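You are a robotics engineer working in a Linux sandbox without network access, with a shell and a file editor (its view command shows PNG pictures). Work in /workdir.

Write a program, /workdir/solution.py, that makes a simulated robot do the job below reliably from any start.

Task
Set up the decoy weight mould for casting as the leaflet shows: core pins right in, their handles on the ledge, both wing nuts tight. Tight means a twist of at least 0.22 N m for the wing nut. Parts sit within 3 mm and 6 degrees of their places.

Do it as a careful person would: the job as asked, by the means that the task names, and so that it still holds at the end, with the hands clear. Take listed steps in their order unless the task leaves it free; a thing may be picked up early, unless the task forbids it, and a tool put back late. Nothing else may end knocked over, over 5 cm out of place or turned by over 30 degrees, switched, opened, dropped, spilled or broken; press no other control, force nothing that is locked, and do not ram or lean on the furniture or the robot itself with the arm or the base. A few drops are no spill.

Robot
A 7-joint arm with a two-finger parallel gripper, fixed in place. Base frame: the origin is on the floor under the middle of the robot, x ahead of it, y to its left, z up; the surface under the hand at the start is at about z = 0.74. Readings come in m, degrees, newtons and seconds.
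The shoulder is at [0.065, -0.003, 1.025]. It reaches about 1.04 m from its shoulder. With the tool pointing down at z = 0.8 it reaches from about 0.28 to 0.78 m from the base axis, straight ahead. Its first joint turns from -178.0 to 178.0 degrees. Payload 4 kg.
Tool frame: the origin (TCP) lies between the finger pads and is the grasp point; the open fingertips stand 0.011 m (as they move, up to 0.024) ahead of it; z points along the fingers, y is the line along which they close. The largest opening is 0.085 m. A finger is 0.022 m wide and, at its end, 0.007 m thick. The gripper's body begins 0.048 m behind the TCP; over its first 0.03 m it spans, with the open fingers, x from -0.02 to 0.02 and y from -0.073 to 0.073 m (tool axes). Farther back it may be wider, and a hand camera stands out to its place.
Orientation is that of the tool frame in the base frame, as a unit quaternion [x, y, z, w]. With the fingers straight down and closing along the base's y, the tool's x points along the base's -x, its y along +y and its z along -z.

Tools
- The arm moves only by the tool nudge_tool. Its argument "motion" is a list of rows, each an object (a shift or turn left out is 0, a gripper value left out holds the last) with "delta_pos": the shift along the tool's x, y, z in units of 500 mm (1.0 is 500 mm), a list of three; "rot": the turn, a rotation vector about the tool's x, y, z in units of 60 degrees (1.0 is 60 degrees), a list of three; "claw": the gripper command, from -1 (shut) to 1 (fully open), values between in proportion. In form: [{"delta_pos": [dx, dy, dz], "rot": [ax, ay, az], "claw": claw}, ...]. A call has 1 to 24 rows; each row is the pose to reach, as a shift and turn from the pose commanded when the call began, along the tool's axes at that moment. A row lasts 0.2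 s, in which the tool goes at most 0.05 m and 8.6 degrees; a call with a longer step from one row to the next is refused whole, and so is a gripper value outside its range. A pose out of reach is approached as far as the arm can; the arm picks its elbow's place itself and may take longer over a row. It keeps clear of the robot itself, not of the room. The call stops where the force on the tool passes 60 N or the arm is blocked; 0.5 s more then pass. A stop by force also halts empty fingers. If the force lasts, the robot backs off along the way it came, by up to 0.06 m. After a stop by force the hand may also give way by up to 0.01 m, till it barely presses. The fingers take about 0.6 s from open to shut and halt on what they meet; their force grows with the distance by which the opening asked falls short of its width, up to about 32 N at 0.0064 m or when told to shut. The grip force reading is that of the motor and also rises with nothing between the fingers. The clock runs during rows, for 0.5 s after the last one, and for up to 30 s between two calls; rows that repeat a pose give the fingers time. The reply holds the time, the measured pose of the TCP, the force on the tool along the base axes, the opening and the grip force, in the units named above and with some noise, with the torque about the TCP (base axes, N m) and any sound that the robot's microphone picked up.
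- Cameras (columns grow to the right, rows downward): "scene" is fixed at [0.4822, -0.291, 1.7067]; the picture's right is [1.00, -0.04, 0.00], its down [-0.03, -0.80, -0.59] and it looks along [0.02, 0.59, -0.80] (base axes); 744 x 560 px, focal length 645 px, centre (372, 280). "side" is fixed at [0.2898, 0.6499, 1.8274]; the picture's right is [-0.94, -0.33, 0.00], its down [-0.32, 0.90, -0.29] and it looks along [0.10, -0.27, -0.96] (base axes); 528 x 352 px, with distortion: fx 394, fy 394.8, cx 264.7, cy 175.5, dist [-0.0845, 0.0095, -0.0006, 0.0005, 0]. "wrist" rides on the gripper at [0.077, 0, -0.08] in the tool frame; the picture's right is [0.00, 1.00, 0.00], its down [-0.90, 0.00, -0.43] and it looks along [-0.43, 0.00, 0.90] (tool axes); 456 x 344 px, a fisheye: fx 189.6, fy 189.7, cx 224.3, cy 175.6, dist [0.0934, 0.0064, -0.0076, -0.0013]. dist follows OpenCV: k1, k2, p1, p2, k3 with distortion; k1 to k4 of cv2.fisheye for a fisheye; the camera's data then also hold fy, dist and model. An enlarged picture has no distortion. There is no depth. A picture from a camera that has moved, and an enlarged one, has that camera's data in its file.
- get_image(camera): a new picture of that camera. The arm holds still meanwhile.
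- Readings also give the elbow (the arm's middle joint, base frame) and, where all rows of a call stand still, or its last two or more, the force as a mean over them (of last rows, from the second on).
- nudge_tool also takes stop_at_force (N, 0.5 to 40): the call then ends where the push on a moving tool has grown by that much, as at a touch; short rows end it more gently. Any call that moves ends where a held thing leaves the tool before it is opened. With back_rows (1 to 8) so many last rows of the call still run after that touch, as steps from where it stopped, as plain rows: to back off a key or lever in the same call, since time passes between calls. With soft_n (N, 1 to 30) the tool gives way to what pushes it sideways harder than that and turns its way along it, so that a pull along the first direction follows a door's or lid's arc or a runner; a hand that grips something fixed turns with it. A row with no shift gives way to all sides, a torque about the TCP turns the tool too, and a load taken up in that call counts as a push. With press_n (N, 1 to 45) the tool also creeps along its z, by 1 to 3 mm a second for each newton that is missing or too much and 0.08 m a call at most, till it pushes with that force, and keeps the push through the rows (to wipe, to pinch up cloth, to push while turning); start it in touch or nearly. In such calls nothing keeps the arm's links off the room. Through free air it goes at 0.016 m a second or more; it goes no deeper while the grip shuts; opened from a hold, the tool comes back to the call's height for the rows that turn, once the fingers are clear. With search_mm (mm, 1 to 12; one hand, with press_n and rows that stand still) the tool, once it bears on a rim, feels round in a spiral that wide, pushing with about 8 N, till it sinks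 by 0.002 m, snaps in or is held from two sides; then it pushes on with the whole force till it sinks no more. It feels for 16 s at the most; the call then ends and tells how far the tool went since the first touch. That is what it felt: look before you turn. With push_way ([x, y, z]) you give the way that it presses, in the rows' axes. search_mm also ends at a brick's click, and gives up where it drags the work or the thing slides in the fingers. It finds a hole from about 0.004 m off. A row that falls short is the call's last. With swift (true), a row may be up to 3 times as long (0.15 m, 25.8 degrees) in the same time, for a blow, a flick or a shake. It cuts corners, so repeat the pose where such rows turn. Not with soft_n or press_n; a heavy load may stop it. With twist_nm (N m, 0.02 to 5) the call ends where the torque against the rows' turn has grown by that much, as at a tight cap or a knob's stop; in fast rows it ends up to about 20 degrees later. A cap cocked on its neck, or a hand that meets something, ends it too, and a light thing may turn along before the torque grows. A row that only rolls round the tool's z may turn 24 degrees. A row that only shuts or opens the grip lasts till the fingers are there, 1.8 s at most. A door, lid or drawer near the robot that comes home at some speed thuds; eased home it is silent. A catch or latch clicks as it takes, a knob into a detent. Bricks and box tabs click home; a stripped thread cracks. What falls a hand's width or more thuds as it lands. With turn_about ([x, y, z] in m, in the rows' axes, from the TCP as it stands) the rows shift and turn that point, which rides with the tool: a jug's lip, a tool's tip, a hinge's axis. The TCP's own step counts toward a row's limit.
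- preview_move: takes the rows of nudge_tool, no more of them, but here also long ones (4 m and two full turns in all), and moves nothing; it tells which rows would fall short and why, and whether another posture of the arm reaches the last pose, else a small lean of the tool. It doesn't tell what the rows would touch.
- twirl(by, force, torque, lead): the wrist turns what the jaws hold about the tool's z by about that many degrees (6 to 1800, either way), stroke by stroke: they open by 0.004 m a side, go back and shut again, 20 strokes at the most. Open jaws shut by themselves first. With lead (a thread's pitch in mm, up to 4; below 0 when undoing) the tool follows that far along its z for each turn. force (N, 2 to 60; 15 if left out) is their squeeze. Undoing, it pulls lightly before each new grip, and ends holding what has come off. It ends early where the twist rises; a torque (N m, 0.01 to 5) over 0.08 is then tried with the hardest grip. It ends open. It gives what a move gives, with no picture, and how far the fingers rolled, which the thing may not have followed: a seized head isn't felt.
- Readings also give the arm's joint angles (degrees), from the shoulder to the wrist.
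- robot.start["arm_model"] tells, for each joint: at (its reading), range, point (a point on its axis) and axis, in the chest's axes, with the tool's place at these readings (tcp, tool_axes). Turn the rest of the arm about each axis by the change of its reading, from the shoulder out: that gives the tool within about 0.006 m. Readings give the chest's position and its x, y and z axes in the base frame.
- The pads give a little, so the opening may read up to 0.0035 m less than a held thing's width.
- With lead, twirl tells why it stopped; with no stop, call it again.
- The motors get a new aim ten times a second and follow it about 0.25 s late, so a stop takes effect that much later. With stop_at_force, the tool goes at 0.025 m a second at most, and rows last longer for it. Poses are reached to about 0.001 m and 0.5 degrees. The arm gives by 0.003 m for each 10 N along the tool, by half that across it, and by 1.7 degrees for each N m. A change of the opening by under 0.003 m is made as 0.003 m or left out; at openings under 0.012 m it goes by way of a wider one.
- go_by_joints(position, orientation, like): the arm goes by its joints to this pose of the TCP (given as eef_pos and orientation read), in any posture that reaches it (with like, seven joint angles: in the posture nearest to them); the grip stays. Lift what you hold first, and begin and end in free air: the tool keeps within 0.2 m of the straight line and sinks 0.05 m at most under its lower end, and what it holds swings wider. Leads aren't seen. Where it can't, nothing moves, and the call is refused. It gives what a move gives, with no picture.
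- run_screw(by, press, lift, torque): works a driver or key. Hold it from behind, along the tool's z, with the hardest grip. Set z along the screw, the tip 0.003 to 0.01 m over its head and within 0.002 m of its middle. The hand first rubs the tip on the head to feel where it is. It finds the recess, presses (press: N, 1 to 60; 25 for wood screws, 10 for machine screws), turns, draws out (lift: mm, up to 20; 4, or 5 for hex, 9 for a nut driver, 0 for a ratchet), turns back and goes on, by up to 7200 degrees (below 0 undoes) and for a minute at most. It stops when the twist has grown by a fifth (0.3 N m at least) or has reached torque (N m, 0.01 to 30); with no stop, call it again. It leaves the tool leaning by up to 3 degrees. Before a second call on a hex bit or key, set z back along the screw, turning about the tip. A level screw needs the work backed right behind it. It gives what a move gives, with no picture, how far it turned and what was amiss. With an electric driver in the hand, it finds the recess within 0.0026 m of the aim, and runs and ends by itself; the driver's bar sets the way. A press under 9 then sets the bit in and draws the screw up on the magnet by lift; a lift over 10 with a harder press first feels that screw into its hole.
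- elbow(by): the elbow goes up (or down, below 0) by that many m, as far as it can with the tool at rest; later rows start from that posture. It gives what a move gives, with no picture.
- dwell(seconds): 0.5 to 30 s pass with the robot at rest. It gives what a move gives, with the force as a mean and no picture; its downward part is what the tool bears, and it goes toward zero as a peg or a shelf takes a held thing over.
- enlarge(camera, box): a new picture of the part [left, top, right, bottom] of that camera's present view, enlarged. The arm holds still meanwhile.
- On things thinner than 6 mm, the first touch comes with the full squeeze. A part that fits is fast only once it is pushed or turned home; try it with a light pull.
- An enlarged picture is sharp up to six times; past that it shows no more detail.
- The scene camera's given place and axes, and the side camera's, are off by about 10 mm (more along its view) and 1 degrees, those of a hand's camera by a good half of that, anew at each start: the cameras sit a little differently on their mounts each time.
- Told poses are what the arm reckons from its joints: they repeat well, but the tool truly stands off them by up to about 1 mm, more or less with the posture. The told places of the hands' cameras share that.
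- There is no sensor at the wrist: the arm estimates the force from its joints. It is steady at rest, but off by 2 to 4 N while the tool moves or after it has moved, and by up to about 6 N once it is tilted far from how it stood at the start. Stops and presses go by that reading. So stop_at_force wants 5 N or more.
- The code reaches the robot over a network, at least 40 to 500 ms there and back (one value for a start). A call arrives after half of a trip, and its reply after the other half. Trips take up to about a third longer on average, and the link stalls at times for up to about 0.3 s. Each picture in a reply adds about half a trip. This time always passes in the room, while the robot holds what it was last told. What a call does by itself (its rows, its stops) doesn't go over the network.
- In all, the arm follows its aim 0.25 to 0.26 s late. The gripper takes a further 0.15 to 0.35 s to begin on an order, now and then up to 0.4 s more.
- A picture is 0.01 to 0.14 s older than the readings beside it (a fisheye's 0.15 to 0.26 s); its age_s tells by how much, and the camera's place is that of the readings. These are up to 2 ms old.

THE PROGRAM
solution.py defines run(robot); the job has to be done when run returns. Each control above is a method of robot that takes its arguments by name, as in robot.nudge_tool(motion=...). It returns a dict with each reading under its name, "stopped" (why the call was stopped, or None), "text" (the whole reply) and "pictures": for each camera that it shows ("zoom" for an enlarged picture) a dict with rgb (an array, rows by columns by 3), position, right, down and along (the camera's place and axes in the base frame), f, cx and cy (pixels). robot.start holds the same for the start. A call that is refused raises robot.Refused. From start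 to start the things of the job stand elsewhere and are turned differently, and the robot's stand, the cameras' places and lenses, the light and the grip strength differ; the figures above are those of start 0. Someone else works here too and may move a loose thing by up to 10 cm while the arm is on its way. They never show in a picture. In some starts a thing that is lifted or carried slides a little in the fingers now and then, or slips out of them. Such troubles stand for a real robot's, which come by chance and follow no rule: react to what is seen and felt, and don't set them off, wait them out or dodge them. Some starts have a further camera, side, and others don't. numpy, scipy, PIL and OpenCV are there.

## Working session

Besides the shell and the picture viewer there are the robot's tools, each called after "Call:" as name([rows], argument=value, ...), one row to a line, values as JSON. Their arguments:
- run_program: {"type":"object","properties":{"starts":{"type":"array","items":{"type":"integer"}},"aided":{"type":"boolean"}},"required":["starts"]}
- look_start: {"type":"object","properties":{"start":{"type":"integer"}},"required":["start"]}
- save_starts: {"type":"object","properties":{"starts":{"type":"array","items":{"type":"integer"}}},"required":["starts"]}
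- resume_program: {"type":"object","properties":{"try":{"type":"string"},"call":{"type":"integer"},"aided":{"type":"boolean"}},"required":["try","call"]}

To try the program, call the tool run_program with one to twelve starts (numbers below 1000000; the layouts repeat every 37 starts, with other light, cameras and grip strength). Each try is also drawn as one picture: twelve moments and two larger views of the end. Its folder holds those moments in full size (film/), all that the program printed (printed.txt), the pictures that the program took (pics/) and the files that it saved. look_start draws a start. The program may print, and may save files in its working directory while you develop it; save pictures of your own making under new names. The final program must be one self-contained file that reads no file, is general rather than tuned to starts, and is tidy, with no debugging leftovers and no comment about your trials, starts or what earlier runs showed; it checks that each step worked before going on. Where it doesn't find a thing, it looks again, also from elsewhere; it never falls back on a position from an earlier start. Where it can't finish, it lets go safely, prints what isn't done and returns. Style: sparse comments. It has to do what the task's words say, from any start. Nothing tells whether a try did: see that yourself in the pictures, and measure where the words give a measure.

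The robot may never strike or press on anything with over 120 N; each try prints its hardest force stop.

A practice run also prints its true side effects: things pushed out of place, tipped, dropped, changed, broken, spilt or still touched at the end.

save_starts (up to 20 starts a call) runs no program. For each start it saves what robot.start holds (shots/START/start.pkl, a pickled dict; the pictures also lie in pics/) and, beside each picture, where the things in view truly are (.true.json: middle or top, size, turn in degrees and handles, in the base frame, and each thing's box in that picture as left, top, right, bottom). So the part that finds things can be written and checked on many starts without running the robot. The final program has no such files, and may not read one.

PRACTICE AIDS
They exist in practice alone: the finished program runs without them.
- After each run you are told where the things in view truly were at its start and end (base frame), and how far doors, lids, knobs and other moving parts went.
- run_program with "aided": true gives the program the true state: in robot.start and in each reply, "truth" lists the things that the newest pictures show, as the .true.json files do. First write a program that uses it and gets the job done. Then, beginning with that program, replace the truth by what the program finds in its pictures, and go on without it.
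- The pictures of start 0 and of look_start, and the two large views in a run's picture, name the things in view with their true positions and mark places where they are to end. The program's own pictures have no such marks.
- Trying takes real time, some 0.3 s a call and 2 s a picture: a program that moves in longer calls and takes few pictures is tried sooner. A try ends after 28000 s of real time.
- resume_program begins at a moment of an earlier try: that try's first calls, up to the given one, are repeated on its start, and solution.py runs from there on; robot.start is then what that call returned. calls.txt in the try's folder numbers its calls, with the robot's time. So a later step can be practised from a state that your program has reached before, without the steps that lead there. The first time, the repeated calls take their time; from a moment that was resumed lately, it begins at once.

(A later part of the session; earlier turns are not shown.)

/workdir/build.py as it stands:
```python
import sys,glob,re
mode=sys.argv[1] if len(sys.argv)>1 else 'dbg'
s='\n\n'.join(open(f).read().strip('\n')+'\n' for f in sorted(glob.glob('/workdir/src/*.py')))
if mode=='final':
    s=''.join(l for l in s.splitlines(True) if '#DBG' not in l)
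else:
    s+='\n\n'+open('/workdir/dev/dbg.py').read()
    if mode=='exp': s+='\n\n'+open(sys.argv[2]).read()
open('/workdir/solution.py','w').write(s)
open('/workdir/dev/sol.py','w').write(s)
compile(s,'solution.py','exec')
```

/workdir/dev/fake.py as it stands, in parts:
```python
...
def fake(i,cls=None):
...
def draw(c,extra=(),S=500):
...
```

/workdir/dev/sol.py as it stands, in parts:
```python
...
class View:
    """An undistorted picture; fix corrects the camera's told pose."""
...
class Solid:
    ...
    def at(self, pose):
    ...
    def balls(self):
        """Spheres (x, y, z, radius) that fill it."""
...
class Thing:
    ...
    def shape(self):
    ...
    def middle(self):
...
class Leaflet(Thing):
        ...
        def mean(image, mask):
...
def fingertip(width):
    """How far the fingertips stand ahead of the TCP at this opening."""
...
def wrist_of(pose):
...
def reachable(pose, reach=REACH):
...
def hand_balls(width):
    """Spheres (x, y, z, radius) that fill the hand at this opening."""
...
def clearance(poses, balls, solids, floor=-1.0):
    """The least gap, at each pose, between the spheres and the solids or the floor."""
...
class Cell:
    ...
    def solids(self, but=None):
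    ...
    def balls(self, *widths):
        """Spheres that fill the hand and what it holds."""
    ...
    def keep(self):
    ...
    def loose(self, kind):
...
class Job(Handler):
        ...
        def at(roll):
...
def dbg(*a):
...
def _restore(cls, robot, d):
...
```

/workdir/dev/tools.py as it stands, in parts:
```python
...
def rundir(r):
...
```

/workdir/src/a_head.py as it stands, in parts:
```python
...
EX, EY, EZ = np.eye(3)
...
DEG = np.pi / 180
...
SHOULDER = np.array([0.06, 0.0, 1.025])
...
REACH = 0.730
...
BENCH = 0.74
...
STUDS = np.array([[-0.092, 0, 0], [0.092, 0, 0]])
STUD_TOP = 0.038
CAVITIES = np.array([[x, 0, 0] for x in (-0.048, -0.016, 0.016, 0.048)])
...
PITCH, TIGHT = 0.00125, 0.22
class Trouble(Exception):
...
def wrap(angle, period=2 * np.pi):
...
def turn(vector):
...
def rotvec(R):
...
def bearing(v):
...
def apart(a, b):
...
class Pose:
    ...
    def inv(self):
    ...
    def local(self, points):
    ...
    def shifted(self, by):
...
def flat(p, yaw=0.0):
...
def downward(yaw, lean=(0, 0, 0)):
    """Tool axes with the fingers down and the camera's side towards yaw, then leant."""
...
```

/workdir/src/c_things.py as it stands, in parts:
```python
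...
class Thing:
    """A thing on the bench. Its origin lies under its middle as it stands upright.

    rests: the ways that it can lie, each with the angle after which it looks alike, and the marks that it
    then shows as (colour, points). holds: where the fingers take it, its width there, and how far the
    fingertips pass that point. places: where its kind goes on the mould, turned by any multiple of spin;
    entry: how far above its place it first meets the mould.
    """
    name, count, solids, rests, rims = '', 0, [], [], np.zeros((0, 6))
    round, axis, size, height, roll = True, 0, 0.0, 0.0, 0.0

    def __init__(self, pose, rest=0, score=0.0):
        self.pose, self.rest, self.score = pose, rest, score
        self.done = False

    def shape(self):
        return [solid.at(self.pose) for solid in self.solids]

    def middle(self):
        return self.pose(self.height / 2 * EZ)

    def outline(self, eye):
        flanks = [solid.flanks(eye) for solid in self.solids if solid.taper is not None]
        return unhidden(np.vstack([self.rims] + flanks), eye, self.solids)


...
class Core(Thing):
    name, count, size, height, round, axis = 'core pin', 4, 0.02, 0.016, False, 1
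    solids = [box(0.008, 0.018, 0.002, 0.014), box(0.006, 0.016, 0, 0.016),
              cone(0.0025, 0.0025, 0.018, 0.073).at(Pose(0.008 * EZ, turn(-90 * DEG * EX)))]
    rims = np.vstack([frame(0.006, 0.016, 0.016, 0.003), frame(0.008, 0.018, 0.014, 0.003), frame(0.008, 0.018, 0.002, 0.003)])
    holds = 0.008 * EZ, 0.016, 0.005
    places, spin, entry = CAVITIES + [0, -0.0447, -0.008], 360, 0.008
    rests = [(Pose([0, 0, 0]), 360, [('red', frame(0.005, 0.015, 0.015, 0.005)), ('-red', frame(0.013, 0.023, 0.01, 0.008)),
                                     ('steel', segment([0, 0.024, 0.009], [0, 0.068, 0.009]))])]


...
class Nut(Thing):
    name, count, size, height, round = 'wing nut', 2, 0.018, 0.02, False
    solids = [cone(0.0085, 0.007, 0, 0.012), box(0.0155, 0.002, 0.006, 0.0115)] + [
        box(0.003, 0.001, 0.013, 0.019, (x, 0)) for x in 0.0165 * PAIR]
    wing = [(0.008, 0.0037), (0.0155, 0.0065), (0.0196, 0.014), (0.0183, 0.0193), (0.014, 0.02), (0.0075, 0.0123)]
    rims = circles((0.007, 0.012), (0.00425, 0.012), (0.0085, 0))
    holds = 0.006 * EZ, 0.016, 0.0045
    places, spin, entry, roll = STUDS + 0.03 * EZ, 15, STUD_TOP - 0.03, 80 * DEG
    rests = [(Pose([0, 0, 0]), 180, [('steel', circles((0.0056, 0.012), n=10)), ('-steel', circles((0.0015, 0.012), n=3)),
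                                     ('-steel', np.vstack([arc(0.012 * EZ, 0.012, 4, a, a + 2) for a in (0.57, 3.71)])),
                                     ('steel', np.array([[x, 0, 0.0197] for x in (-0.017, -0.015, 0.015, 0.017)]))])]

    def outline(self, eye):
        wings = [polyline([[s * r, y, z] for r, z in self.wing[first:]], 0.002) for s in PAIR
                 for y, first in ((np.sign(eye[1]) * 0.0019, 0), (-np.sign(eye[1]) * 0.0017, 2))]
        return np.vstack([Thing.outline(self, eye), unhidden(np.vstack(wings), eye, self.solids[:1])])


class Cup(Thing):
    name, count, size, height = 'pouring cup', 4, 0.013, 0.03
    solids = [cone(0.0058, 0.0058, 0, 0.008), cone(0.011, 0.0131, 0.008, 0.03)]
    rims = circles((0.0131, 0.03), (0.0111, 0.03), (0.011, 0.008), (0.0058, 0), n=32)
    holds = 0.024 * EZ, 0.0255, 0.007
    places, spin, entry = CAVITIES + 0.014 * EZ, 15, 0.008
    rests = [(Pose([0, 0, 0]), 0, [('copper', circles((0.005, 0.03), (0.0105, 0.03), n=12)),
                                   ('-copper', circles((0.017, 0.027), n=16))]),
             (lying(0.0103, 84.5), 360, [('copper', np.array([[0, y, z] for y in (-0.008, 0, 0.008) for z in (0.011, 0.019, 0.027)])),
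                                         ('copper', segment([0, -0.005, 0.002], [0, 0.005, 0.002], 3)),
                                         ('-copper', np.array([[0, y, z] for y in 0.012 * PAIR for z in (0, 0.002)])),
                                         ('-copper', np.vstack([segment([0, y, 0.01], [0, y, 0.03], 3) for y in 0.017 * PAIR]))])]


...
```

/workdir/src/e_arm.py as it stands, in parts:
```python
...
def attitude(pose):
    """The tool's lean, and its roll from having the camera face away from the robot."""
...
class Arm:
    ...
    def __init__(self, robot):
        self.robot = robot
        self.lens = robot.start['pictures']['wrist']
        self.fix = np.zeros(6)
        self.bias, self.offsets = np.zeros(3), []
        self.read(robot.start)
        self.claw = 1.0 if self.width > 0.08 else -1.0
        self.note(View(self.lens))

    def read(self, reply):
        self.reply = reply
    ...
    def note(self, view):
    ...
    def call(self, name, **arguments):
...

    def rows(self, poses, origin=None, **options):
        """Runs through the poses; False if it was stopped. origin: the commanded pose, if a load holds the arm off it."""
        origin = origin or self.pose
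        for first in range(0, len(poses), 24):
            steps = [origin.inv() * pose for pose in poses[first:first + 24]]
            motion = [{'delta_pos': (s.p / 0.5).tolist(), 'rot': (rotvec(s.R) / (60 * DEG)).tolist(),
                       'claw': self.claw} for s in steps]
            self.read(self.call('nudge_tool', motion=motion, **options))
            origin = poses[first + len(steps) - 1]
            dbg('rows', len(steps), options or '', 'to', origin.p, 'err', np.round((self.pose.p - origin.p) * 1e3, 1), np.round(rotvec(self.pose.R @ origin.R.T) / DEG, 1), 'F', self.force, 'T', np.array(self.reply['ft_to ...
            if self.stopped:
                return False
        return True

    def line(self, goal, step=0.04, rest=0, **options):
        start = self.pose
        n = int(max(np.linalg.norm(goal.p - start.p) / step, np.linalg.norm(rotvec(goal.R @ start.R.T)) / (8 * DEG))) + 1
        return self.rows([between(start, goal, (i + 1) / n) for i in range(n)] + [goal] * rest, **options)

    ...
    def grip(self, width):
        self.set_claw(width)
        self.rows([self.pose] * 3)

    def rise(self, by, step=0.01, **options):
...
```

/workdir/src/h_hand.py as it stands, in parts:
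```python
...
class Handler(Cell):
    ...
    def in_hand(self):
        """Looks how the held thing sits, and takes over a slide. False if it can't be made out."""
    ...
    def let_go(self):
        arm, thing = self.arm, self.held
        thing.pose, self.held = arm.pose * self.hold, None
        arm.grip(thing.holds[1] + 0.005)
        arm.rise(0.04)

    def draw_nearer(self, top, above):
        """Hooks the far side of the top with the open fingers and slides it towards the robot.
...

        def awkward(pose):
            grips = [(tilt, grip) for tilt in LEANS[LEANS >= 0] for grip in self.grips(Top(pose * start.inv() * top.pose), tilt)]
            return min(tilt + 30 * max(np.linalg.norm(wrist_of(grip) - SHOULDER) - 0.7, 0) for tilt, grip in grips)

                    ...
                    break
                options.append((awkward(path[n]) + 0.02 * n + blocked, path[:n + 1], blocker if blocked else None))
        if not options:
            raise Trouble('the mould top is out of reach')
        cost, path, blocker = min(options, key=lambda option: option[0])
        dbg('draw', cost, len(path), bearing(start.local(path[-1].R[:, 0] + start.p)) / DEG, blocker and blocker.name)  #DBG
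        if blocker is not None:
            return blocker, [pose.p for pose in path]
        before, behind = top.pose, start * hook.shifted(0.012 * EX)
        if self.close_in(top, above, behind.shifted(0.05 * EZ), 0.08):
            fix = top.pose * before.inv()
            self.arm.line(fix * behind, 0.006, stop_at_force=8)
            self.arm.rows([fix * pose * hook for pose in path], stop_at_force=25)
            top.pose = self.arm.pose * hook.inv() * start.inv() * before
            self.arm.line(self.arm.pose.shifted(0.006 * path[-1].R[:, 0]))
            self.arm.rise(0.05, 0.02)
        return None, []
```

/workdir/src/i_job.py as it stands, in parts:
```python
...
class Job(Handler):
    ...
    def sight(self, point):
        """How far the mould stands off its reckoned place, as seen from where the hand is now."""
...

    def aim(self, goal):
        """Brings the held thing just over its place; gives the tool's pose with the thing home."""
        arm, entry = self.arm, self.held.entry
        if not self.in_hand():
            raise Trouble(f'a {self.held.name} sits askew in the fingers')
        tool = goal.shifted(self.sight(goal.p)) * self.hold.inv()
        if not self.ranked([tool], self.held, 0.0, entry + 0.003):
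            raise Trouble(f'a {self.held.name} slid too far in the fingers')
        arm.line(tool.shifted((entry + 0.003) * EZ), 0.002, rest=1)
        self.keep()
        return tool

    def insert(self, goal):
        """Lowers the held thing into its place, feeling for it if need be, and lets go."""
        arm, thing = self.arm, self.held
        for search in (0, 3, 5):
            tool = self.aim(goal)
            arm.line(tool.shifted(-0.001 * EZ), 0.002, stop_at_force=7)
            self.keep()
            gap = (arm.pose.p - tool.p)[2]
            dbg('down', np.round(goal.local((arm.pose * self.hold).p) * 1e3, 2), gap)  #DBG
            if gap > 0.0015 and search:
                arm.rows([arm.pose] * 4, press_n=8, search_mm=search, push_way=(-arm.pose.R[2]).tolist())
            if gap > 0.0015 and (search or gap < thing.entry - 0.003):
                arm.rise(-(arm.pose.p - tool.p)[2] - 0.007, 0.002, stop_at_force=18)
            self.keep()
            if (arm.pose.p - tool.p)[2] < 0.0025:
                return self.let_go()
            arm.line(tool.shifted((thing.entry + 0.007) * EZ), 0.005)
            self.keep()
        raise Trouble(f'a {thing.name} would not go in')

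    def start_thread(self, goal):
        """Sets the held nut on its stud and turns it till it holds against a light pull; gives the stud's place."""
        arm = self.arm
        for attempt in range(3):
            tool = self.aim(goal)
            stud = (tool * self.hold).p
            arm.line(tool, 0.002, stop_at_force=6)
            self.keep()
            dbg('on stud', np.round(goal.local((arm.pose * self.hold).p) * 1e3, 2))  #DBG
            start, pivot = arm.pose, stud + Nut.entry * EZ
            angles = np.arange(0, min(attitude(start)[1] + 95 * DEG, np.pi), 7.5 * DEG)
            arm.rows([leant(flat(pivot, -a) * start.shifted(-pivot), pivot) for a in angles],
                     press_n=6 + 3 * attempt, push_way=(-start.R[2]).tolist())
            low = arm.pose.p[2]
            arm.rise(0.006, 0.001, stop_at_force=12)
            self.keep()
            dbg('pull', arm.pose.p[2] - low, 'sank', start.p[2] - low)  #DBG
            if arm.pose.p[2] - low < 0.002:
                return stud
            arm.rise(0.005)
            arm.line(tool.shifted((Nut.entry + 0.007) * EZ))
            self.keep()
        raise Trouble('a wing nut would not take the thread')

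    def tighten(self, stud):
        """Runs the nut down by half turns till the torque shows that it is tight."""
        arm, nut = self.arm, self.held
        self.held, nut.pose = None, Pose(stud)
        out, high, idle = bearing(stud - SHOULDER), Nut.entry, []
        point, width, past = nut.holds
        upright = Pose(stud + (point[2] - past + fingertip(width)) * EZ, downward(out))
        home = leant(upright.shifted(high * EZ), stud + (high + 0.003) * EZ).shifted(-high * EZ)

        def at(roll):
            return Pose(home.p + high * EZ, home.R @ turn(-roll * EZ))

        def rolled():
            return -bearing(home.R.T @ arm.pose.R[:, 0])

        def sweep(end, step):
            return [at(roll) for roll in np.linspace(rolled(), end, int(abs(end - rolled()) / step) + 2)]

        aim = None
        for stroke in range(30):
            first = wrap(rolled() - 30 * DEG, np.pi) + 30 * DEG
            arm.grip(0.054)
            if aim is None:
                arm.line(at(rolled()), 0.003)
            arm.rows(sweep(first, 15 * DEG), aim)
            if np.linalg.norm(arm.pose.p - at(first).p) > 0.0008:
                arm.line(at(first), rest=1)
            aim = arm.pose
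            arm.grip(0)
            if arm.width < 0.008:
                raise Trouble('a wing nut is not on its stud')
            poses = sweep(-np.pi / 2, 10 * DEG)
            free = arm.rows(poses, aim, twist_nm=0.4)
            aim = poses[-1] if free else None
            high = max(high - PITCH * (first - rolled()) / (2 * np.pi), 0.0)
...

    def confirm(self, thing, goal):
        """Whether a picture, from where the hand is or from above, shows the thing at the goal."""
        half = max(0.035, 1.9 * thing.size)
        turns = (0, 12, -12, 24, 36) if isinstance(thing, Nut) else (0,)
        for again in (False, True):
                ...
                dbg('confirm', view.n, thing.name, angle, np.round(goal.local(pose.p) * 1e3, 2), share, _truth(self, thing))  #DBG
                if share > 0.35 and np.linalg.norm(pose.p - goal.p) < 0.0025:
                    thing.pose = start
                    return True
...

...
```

View /workdir/m1.png

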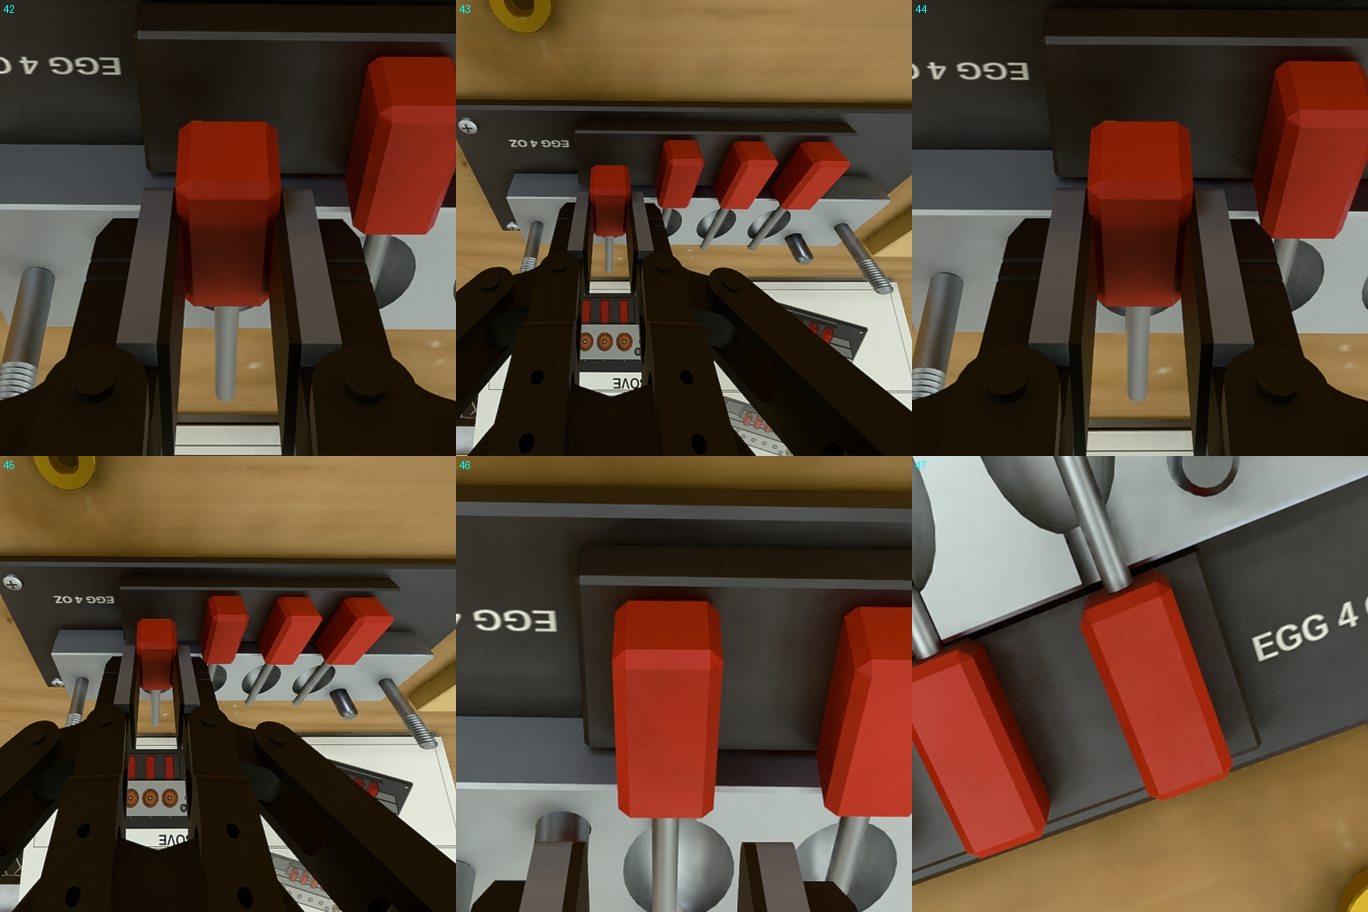

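```bash
cd /workdir && grep -E 'in hand|down|confirm|TROUBLE|plan|draw|scan' runs/016_start8/say.txt | sed -E 's/ t[0-9]+ r[0-9]+\]/]/' | cut -c1-175 | head -48; tail -1 runs/016_start8/say.txt | cut -c1-30; ls -la --time-style=full-iso runs/016_start8/v001.pkl runs/016_start5/v001.pkl runs/016_start5/film.png; cat >> dev/tools.py <<'EOF'
EOF
cat > dev/st.py <<'EOF'
from fake import *
def state(r,call):
    d=pickle.load(open(f'{rundir(r)}/s{call:03d}.pkl','rb')); return sol._restore(Job,None,d)
EOF
ls runs/016_start8/s*.pkl | tail -20 | xargs -n1 basename | tr '\n' ' '
```

```text
[c15] scan 6 [('core pin', 0, [0.89, 0.76], [-2.4, -0.4, 0.1]), ('pouring cup', 0, [0.96, 0.63], [-1.7, -0.3, 0.1]), ('pouring cup', 0, [0.86, 0.56], [-2.0, -0.7, 0.1])]
[c17] scan 7 [('brass collar', 0, [1.0, 0.79], [-1.6, 0.1, 0.1]), ('guide pin', 0, [1.0, 0.51], [-1.7, -0.4, 0.1]), ('guide pin', 0, [0.73, 0.44], [-69.5, 31.4, 0.1])]
[c19] scan 8 [('brass collar', 0, [1.0, 0.82], [-2.0, 0.1, 0.1]), ('wing nut', 0, [1.0, 0.69], [-1.4, 0.2, 0.1])]
[c21] scan 9 [('brass collar', 0, [1.0, 0.76], [-1.8, -0.2, 0.1]), ('wing nut', 0, [1.0, 0.67], [-0.9, -0.3, 0.1]), ('wing nut', 0, [1.0, 0.59], [-1.2, -0.0, 0.1])]
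[c23] scan 10 [('core pin', 0, [1.0, 0.74], [-1.1, -0.6, 0.1]), ('core pin', 0, [1.0, 0.66], [-0.7, -0.2, 0.1]), ('core pin', 0, [1.0, 0.65], [-1.2, -0.6, 0.1]), ('pouring cup
[c25] scan 11 [('pin block', 0, [1.0, 0.87], [0.408, 0.485, 0.747]), ('pouring cup', 0, [1.0, 0.77], [-1.3, 0.1, 0.1]), ('pouring cup', 1, [1.0, 0.7], [-0.9, 0.4, 0.8])]
[c27] scan 12 [('pin block', 0, [0.9, 0.93], [0.408, 0.485, 0.747]), ('guide pin', 0, [1.0, 0.58], [-1.6, -0.4, -0.4])]
[c29] scan 13 [('core pin', 0, [1.0, 0.7], [-1.1, 0.3, 0.1]), ('core pin', 0, [1.0, 0.65], [-1.6, -0.2, 0.1])]
[c31] scan 14 []
[c33] scan 15 []
[c36] scan 16 [('mould top', 0, [1.0, 0.85], [-2.4, 0.3, 0.1])]
[c38] scan 17 [('guide pin', 0, [1.0, 0.71], [-1.2, -0.2, 0.1])]
[c38] plan guide pin lean 0 slack 0.018 cost 0.7706
[c46] in hand 19 guide pin [-0.18,0.2,0.8] [-0.2,-0.7,-0.] 0.6361 ('truth', [0.4, -0.5, -1.3], -177.0, 0)
[c49] down [0.11,0.26,1.32] 0.001342
[c52] confirm 21 guide pin 0 [0.09,0.14,-0.] 0.5757 ('truth', [1.5, -0.0, -0.1], -177.0, 0)
[c54] scan 22 [('pin block', 0, [0.89, 0.81], [0.409, 0.485, 0.747]), ('guide pin', 0, [1.0, 0.69], [-1.2, 0.0, -0.4])]
[c54] plan guide pin lean 0 slack 0.018 cost 0.8774
[c62] in hand 24 guide pin [-0.35,0.42,0.55] [0.5,-0.7,0.] 0.4901 ('truth', [1.1, 0.1, -0.5], -110.0, 1)
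[c65] down [0.19,0.64,0.83] 0.0006629
[c68] confirm 26 guide pin 0 [0.07,0.42,0.] 0.5281 ('truth', [1.2, -0.3, -0.1], -109.0, 0)
[c70] scan 27 [('core pin', 0, [1.0, 0.65], [-1.4, -0.0, 0.1]), ('core pin', 0, [1.0, 0.63], [-1.1, -0.1, 0.1]), ('pouring cup', 0, [1.0, 0.72], [-1.0, -0.3, 0.1])]
[c70] plan core pin lean 0 slack 0.018 cost 0.917
[c78] in hand 29 core pin [1.01,-0.45,-0.4] [-0.1,-0.3,-0.1] 0.6701 ('truth', [1.5, 0.3, -0.4], -45.0, 1)
[c81] down [0.15,0.52,0.45] 0.0003996
[c84] confirm 31 core pin 0 [0.21,0.99,0.21] 0.7785 ('truth', [2.0, 0.6, -0.1], -45.0, 0)
[c86] scan 32 [('core pin', 0, [1.0, 0.68], [-0.6, 0.5, 0.1]), ('core pin', 0, [1.0, 0.63], [-1.1, -0.0, 0.1])]
[c86] plan core pin lean 0 slack 0.018 cost 1.026
[c94] in hand 34 core pin [-0.05,-0.07,-0.26] [0.1,-0.,-0.1] 0.7811 ('truth', [1.0, -0.4, -0.7], -45.0, 0)
[c97] down [-0.51,0.23,0.5] 0.0005673
[c100] confirm 36 core pin 0 [-0.11,0.08,0.25] 0.7432 ('truth', [1.3, 0.2, -0.1], -45.0, 0)
[c102] scan 37 [('core pin', 0, [1.0, 0.57], [-1.0, 0.6, 0.1])]
[c102] plan core pin lean 0 slack 0.018 cost 1.058
[c110] in hand 39 core pin [0.41,-0.02,-0.23] [-0.,-0.,0.] 0.7519 ('truth', [1.1, 0.3, -0.2], -45.0, 0)
[c113] down [-0.29,0.54,0.68] 0.0006833
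[c116] confirm 41 core pin 0 [-0.32,0.35,0.16] 0.7568 ('truth', [1.6, 0.8, -0.1], -45.0, 0)
[c118] scan 42 [('core pin', 0, [1.0, 0.67], [-1.0, -0.1, 0.1])]
[c118] plan core pin lean 0 slack 0.018 cost 2.033
[c127] in hand 44 core pin [0.65,0.22,-0.87] [-0.,-0.,0.] 0.7062 ('truth', [0.9, -0.2, 0.1], -45.0, 1)
[c130] down [0.18,0.71,-0.5] -0.0006234
[c133] confirm 46 core pin 0 [-0.02,0.82,0.21] 0.7162 ('truth', [1.0, 0.4, -0.1], -45.0, 0)
[c135] scan 47 [('mould top', 0, [1.0, 0.89], [-2.1, 0.4, 0.1])]
[c135] TROUBLE the mould top is out of reach
[c138] scan 48 [('mould top', 0, [1.0, 0.85], [-1.9, 0.1, 0.1])]
[c138] TROUBLE the mould top is out of reach
[c141] scan 49 [('mould top', 0, [1.0, 0.83], [-2.1, -0.0, 0.1])]
[c141] TROUBLE the mould top is out of reach
[c144] scan 50 [('mould top', 0, [1.0, 0.87], [-2.0, 0.1, 0.1])]
[c158 t303 r244] rows 5  to [0
-rw-r--r-- 1 agent agent 1589405 1970-01-01 00:00:00.000000000 +0000 runs/016_start5/film.png
-rw-r--r-- 1 agent agent  264344 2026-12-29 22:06:43.320892053 +0000 runs/016_start5/v001.pkl
-rw-r--r-- 1 agent agent  271965 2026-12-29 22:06:44.079261865 +0000 runs/016_start8/v001.pkl
s100.pkl s109.pkl s116.pkl s126.pkl s133.pkl s135.pkl s136.pkl s138.pkl s139.pkl s141.pkl s142.pkl s144.pkl s145.pkl s147.pkl s148.pkl s150.pkl s151.pkl s153.pkl s154.pkl s156.pkl 
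```

```bash
cd /workdir/dev && python3 - <<'EOF'
from st import *
c=state('16:8',135); top=c.loose(Top)[0]
side = np.sign(top.pose.R[:, 1] @ (top.pose.p - SHOULDER))
start, lean = flat(top.pose.p, bearing(side * top.pose.R[:, 1])), 38 * DEG
R = downward(0) @ turn(lean * EY)
print(R[:,2],R[:,0])
hook = Pose([0.026 + 0.018 * np.tan(lean), 0, 0.004] - R @ [-0.011, 0, fingertip(0.08)], R)
p=start*hook; print(p.p,np.linalg.norm(wrist_of(p)-SHOULDER),reachable(p))
print([ (t.name,np.round(t.middle(),3)) for t in c.things if not t.done])
body = np.vstack([top.solids[0].at(start.inv() * top.pose).balls(), np.c_[hook(hand_balls(0.08)[:, :3]), hand_balls(0.08)[:, 3]]])
path = list(itertools.accumulate([start] + [flat([-0.01, 0, 0], 0)] * 22, Pose.__mul__))
for t in c.things: print(type(t).__name__, np.round(clearance(path,body,t.shape())[::3],3)) if t is not top else 0
cv2.imwrite('../m1.png',draw(c)[...,::-1])
EOF
```

```text
[ 0.61566148  0.         -0.78801075] [0.78801075 0.         0.61566148]
[1.00306589 0.04531753 0.76050814] 0.754539706921398 False
[('pouring cup', array([0.504, 0.168, 0.755])), ('brass collar', array([0.759, 0.293, 0.744])), ('brass collar', array([0.762, 0.066, 0.744])), ('wing nut', array([ 0.75 , -0.136,  0.75 ])), ('wing nut', array([0.741, 0.014, 0.75 ])), ('pouring cup', array([0.62 , 0.438, 0.755])), ('pouring cup', array([0.51 , 0.437, 0.752])), ('pin block', array([0.409, 0.485, 0.747])), ('pouring cup', array([0.416, 0.205, 0.755])), ('mould top', array([0.962, 0.046, 0.751]))]
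Base [ 0.179  0.149  0.121  0.092  0.065  0.041  0.02  -0.002]
Leaflet [0.067 0.064 0.064 0.073 0.09  0.112 0.134 0.157]
Cup [0.334 0.312 0.291 0.271 0.253 0.237 0.213 0.188]
Collar [0.22  0.197 0.175 0.157 0.141 0.13  0.124 0.124]
Collar [ 0.128  0.105  0.085  0.071  0.042  0.012 -0.009 -0.009]
Nut [0.194 0.168 0.142 0.119 0.099 0.082 0.069 0.066]
Nut [ 0.14   0.115  0.092  0.072  0.059  0.032  0.003 -0.014]
Cup [0.42  0.398 0.376 0.356 0.337 0.32  0.305 0.292]
Cup [0.476 0.46  0.446 0.426 0.403 0.382 0.361 0.342]
Pin [0.336 0.321 0.307 0.287 0.262 0.238 0.215 0.194]
Block [0.486 0.469 0.452 0.437 0.42  0.397 0.374 0.352]
Pin [0.23  0.209 0.186 0.165 0.137 0.108 0.08  0.054]
Core [0.32  0.302 0.286 0.266 0.241 0.218 0.195 0.17 ]
Cup [0.414 0.39  0.367 0.344 0.322 0.302 0.283 0.265]
Core [0.295 0.279 0.26  0.234 0.209 0.186 0.163 0.138]
Core [0.271 0.256 0.23  0.203 0.178 0.154 0.132 0.107]
Core [0.249 0.227 0.199 0.172 0.146 0.122 0.1   0.076]
```

```bash
cd /workdir && python3 - <<'EOF'
def sub(f,a,b,n=1):
    s=open(f).read(); assert a in s,(f,a); open(f,'w').write(s.replace(a,b,n))
f='src/e_arm.py'
s=open(f).read()
a=s.index("    def rows("); b=s.index("    def line(")
dbgline=[l for l in s[a:b].split('\n') if '#DBG' in l][0].replace("'mean', 'stopped')","'mean', 'stop')").replace("self.stopped or ''","(self.stopped or '').split(';')[0]")
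s=s[:a]+'''    def rows(self, poses, loaded=False, **options):
        """Runs through the poses; False if it was stopped. loaded: a touch may hold the arm off its last aim."""
        origin = self.aim if loaded else self.pose
        for first in range(0, len(poses), 24):
            steps = [origin.inv() * pose for pose in poses[first:first + 24]]
            motion = [{'delta_pos': (s.p / 0.5).tolist(), 'rot': (rotvec(s.R) / (60 * DEG)).tolist(),
                       'claw': self.claw} for s in steps]
            self.read(self.call('nudge_tool', motion=motion, **options))
            self.aim = origin = poses[first + len(steps) - 1]
'''+dbgline+'''
            if self.stopped or 'press_n' in options:
                on_line = "row's line" in (self.stopped or '')
                self.aim = Pose([*origin.p[:2], self.pose.p[2]], self.pose.R) if on_line else self.pose
            if self.stopped:
                return False
        return True

'''+s[b:]
open(f,'w').write(s)
sub(f,"        self.rows([self.pose] * 3)\n","        self.rows([self.aim] * 3, loaded=True)\n")
sub(f,"        self.note(View(self.lens))\n","        self.note(View(self.lens))\n        self.aim = self.pose\n")
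f='src/c_things.py'
sub(f,"    round, axis, size, height, roll = True, 0, 0.0, 0.0, 0.0\n","    round, axis, size, height, roll, sure = True, 0, 0.0, 0.0, 0.0, 0.35\n")
sub(f,"    places, spin, entry = CAVITIES + [0, -0.0447, -0.008], 360, 0.008\n","    places, spin, entry, sure = CAVITIES + [0, -0.0447, -0.008], 360, 0.008, 0.5\n")
sub(f,"places, spin, entry, roll = STUDS + 0.03 * EZ, 15, STUD_TOP - 0.03, 80 * DEG","places, spin, entry, roll, sure = STUDS + 0.03 * EZ, 15, STUD_TOP - 0.03, 80 * DEG, 0.28")
sub(f,"    places, spin, entry = CAVITIES + 0.014 * EZ, 15, 0.008","    places, spin, entry = CAVITIES + 0.0135 * EZ, 15, 0.0085")
f='src/h_hand.py'
sub(f,'''        arm.grip(thing.holds[1] + 0.005)
        arm.rise(0.04)
''','''        arm.grip(thing.holds[1] + 0.005)
        arm.rise(0.04, loaded=True)
''')
s=open(f).read()
a=s.index("        side = np.sign(top.pose.R[:, 1]"); b=s.index("        def awkward(")
s=s[:a]+'''        side = np.sign(top.pose.R[:, 1] @ (top.pose.p - SHOULDER))
        start = flat(top.pose.p, bearing(side * top.pose.R[:, 1]))
        for lean in np.arange(26, 60, 4) * DEG:
            R = downward(0) @ turn(lean * EY)
            hook = Pose([0.026 + 0.014 * np.tan(lean), 0, 0.008] - R @ [-0.011, 0, fingertip(0.08)], R)
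            behind = start * hook.shifted(0.012 * EX)
            if reachable(behind.shifted(0.05 * EZ), REACH - 0.005):
                break
        hand = hand_balls(0.08)
        body = np.vstack([top.solids[0].at(start.inv() * top.pose).balls(), np.c_[hook(hand[:, :3]), hand[:, 3]]])

'''+s[b:]
s=s.replace("        before, behind = top.pose, start * hook.shifted(0.012 * EX)\n","        before = top.pose\n")
open(f,'w').write(s)

f='src/i_job.py'
s=open(f).read()
a=s.index("    def aim("); b=s.index("    def start_thread(")
s=s[:a]+'''    def aim(self, goal):
        """Gives the tool's pose with the held thing home, from a look at it and one at the mould."""
        if not self.in_hand():
            raise Trouble(f'a {self.held.name} sits askew in the fingers')
        tool = goal.shifted(self.sight(goal.p)) * self.hold.inv()
        if not reachable(tool, REACH + 0.004) or clearance([tool], hand_balls(self.arm.width), self.solids())[0] < -0.002:
            raise Trouble(f'a {self.held.name} slid too far in the fingers')
        return tool

    def insert(self, goal):
        """Lowers the held thing into its place, feeling for it if need be, and lets go."""
        arm, thing = self.arm, self.held
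        for attempt in range(3):
            tool = self.aim(goal)
            # A core pin comes down short of its place, so that its handle clears the mould's edge.
            short = tool.shifted(-(0.003 + 0.001 * attempt) * goal.R[:, 1]) if isinstance(thing, Core) else tool
            arm.line(short.shifted((thing.entry + 0.003) * EZ), 0.002, rest=1)
            down = [short.shifted(z * EZ) for z in np.linspace(thing.entry + 0.001, 0.002, int(thing.entry / 0.002) + 1)]
            arm.rows(down + [tool.shifted(z * EZ) for z in (0.002, 0.0005, -0.001)], stop_at_force=7)
            self.keep()
            gap = (arm.pose.p - tool.p)[2]
            dbg('down', np.round(goal.local((arm.pose * self.hold).p) * 1e3, 2), gap)  #DBG
            search = thing.round and attempt > 0 and gap > thing.entry - 0.003
            if search:
                arm.rows([arm.aim] * 4, True, press_n=8, search_mm=1 + 2 * attempt, push_way=(-arm.pose.R[2]).tolist())
            if search or 0.0015 < gap < thing.entry - 0.003:
                arm.rise(tool.p[2] - arm.pose.p[2] - 0.008, 0.002, stop_at_force=18)
            self.keep()
            if (arm.pose.p - tool.p)[2] < 0.0018 and apart(arm.pose.p, tool.p) < (0.006 if search else 0.0025):
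                return self.let_go()
            arm.line(tool.shifted((thing.entry + 0.007) * EZ), 0.005, loaded=True)
            self.keep()
        raise Trouble(f'a {thing.name} would not go in')

'''+s[b:]
s=s.replace('''            stud = (tool * self.hold).p
            arm.line(tool, 0.002, stop_at_force=6)''','''            stud = (tool * self.hold).p
            arm.line(tool.shifted((Nut.entry + 0.003) * EZ), 0.002, rest=1)
            arm.line(tool, 0.002, stop_at_force=6)''')
a=s.index("        aim = None\n        for stroke"); b=s.index("    def confirm(")
s=s[:a]+'''        for stroke in range(24):
            arm.grip(0.054)
            first = wrap(rolled() - 30 * DEG, np.pi) + 30 * DEG
            arm.rows(sweep(first), loaded=True)
            if np.linalg.norm(arm.pose.p - at(first).p) > 0.0012:
                arm.line(at(first), rest=1)
            idle.append(arm.twist)
            arm.aim = arm.pose
            arm.grip(0)
            if arm.width < 0.008:
                raise Trouble('a wing nut is not on its stud')
            firm = 0
            while rolled() > -(86 + 40 * bool(firm)) * DEG:
                roll = rolled()
                step = 2.5 * DEG if firm else 15 * DEG if careful or high < 0.0014 else roll + np.pi / 2
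                stopped = not arm.rows(sweep(roll - step) + [at(roll - step)] * (step < 0.3), loaded=True, twist_nm=0.7)
                high = max(high - PITCH * (roll - rolled()) / (2 * np.pi), 0.0)
                careful = careful or stopped
                firm = firm + 1 if arm.twist - np.mean(idle) > TIGHT + 0.1 else 0
                dbg('twist', arm.twist, np.mean(idle), 'high', high, 'stroke', stroke, firm) if firm or stopped else 0  #DBG
                if firm == 3:
                    nut.pose = flat(stud, bearing(arm.pose.R[:, 0]))
                    arm.grip(0.045)
                    arm.rise(0.04, loaded=True)
                    arm.read(arm.call('elbow', by=0.2))
                    return
        raise Trouble('a wing nut would not get tight')

'''+s[b:]
s=s.replace('''        def sweep(end, step):
            return [at(roll) for roll in np.linspace(rolled(), end, int(abs(end - rolled()) / step) + 2)]
''','''        def sweep(end):
            return [at(roll) for roll in np.linspace(rolled(), end, int(abs(end - rolled()) / (15 * DEG)) + 2)]
''')
s=s.replace("out, high, idle = bearing(stud - SHOULDER), Nut.entry, []","out, high, idle, careful = bearing(stud - SHOULDER), Nut.entry - 0.0006, [], False")
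s=s.replace('''        for stroke in range(24):
            arm.grip(0.054)
''','''        arm.grip(0.054)
        arm.line(at(rolled()), 0.003, loaded=True)
        for stroke in range(24):
            if stroke:
                arm.grip(0.054)
''')
s=s.replace("if share > 0.35 and np","if share > thing.sure and np")
open(f,'w').write(s)
EOF
python3 build.py && cd dev && python3 - <<'EOF'
from fake import *
class A:
    def __getattr__(s,k): raise StopIteration
ims=[]
for i in (0,7,8,13,14,15):
    c=fake(i,Job); top=c.loose(Top)[0]
    c.things=[t for t in c.things if not isinstance(t,(Pin,Core))]
    sol.dbg=lambda *a:print(i,*a)
    def ci(top,above,pose,w):
        print('  lean',np.linalg.norm(attitude(pose)[0])/DEG, 'clear',clearance([pose.shifted(-.05*EZ)],hand_balls(.08),c.solids(),BENCH)); return False
    c.close_in=ci
    c.draw_nearer(top,None)
EOF
```

```text
0 draw 0.2 11 -4.0030432813133965e-15 None
  lean 26.0 clear [0.00906881]
7 draw 0.16 9 -5.283922116378097e-16 None
  lean 26.0 clear [0.00906881]
8 draw 0.7235987755982989 11 -45.83662361046586 None
  lean 50.00000000000001 clear [0.00733609]
13 draw 0.6988790204786391 15 -64.17127305465219 None
  lean 58.00000000000001 clear [0.00379604]
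14 draw 0.33561782023304143 9 18.334649444186347 None
  lean 26.0 clear [0.00906881]
15 draw 0.4268928027592629 11 45.83662361046584 None
  lean 34.0 clear [0.00901411]
```

```bash
cd /workdir && cat > dev/sum.sh <<'EOF'
#!/bin/bash
# usage: sum.sh RUN  -- troubles and oddities of each start of a run
for d in /workdir/runs/$(printf %03d $1)_start*; do echo "== $(basename $d) $(tail -1 $d/say.txt | cut -d']' -f1)] $(tail -1 $d/printed.txt | cut -c1-120)"
grep -E "TROUBLE|draw|stopped in|thud|crack|lean -?[1-9]|twist.* 3$" $d/say.txt | grep -v "force on the tool changed" | sed -E 's/ t[0-9]+ r[0-9]+\]/]/; s/ to \[[^]]*\]//; s/ T \[[^]]*\]//; s/ q \[[^]]*\]//' | cut -c1-${W:-150} | head -${N:-25}; done
EOF
chmod +x dev/sum.sh
```

```text
(no output)
```

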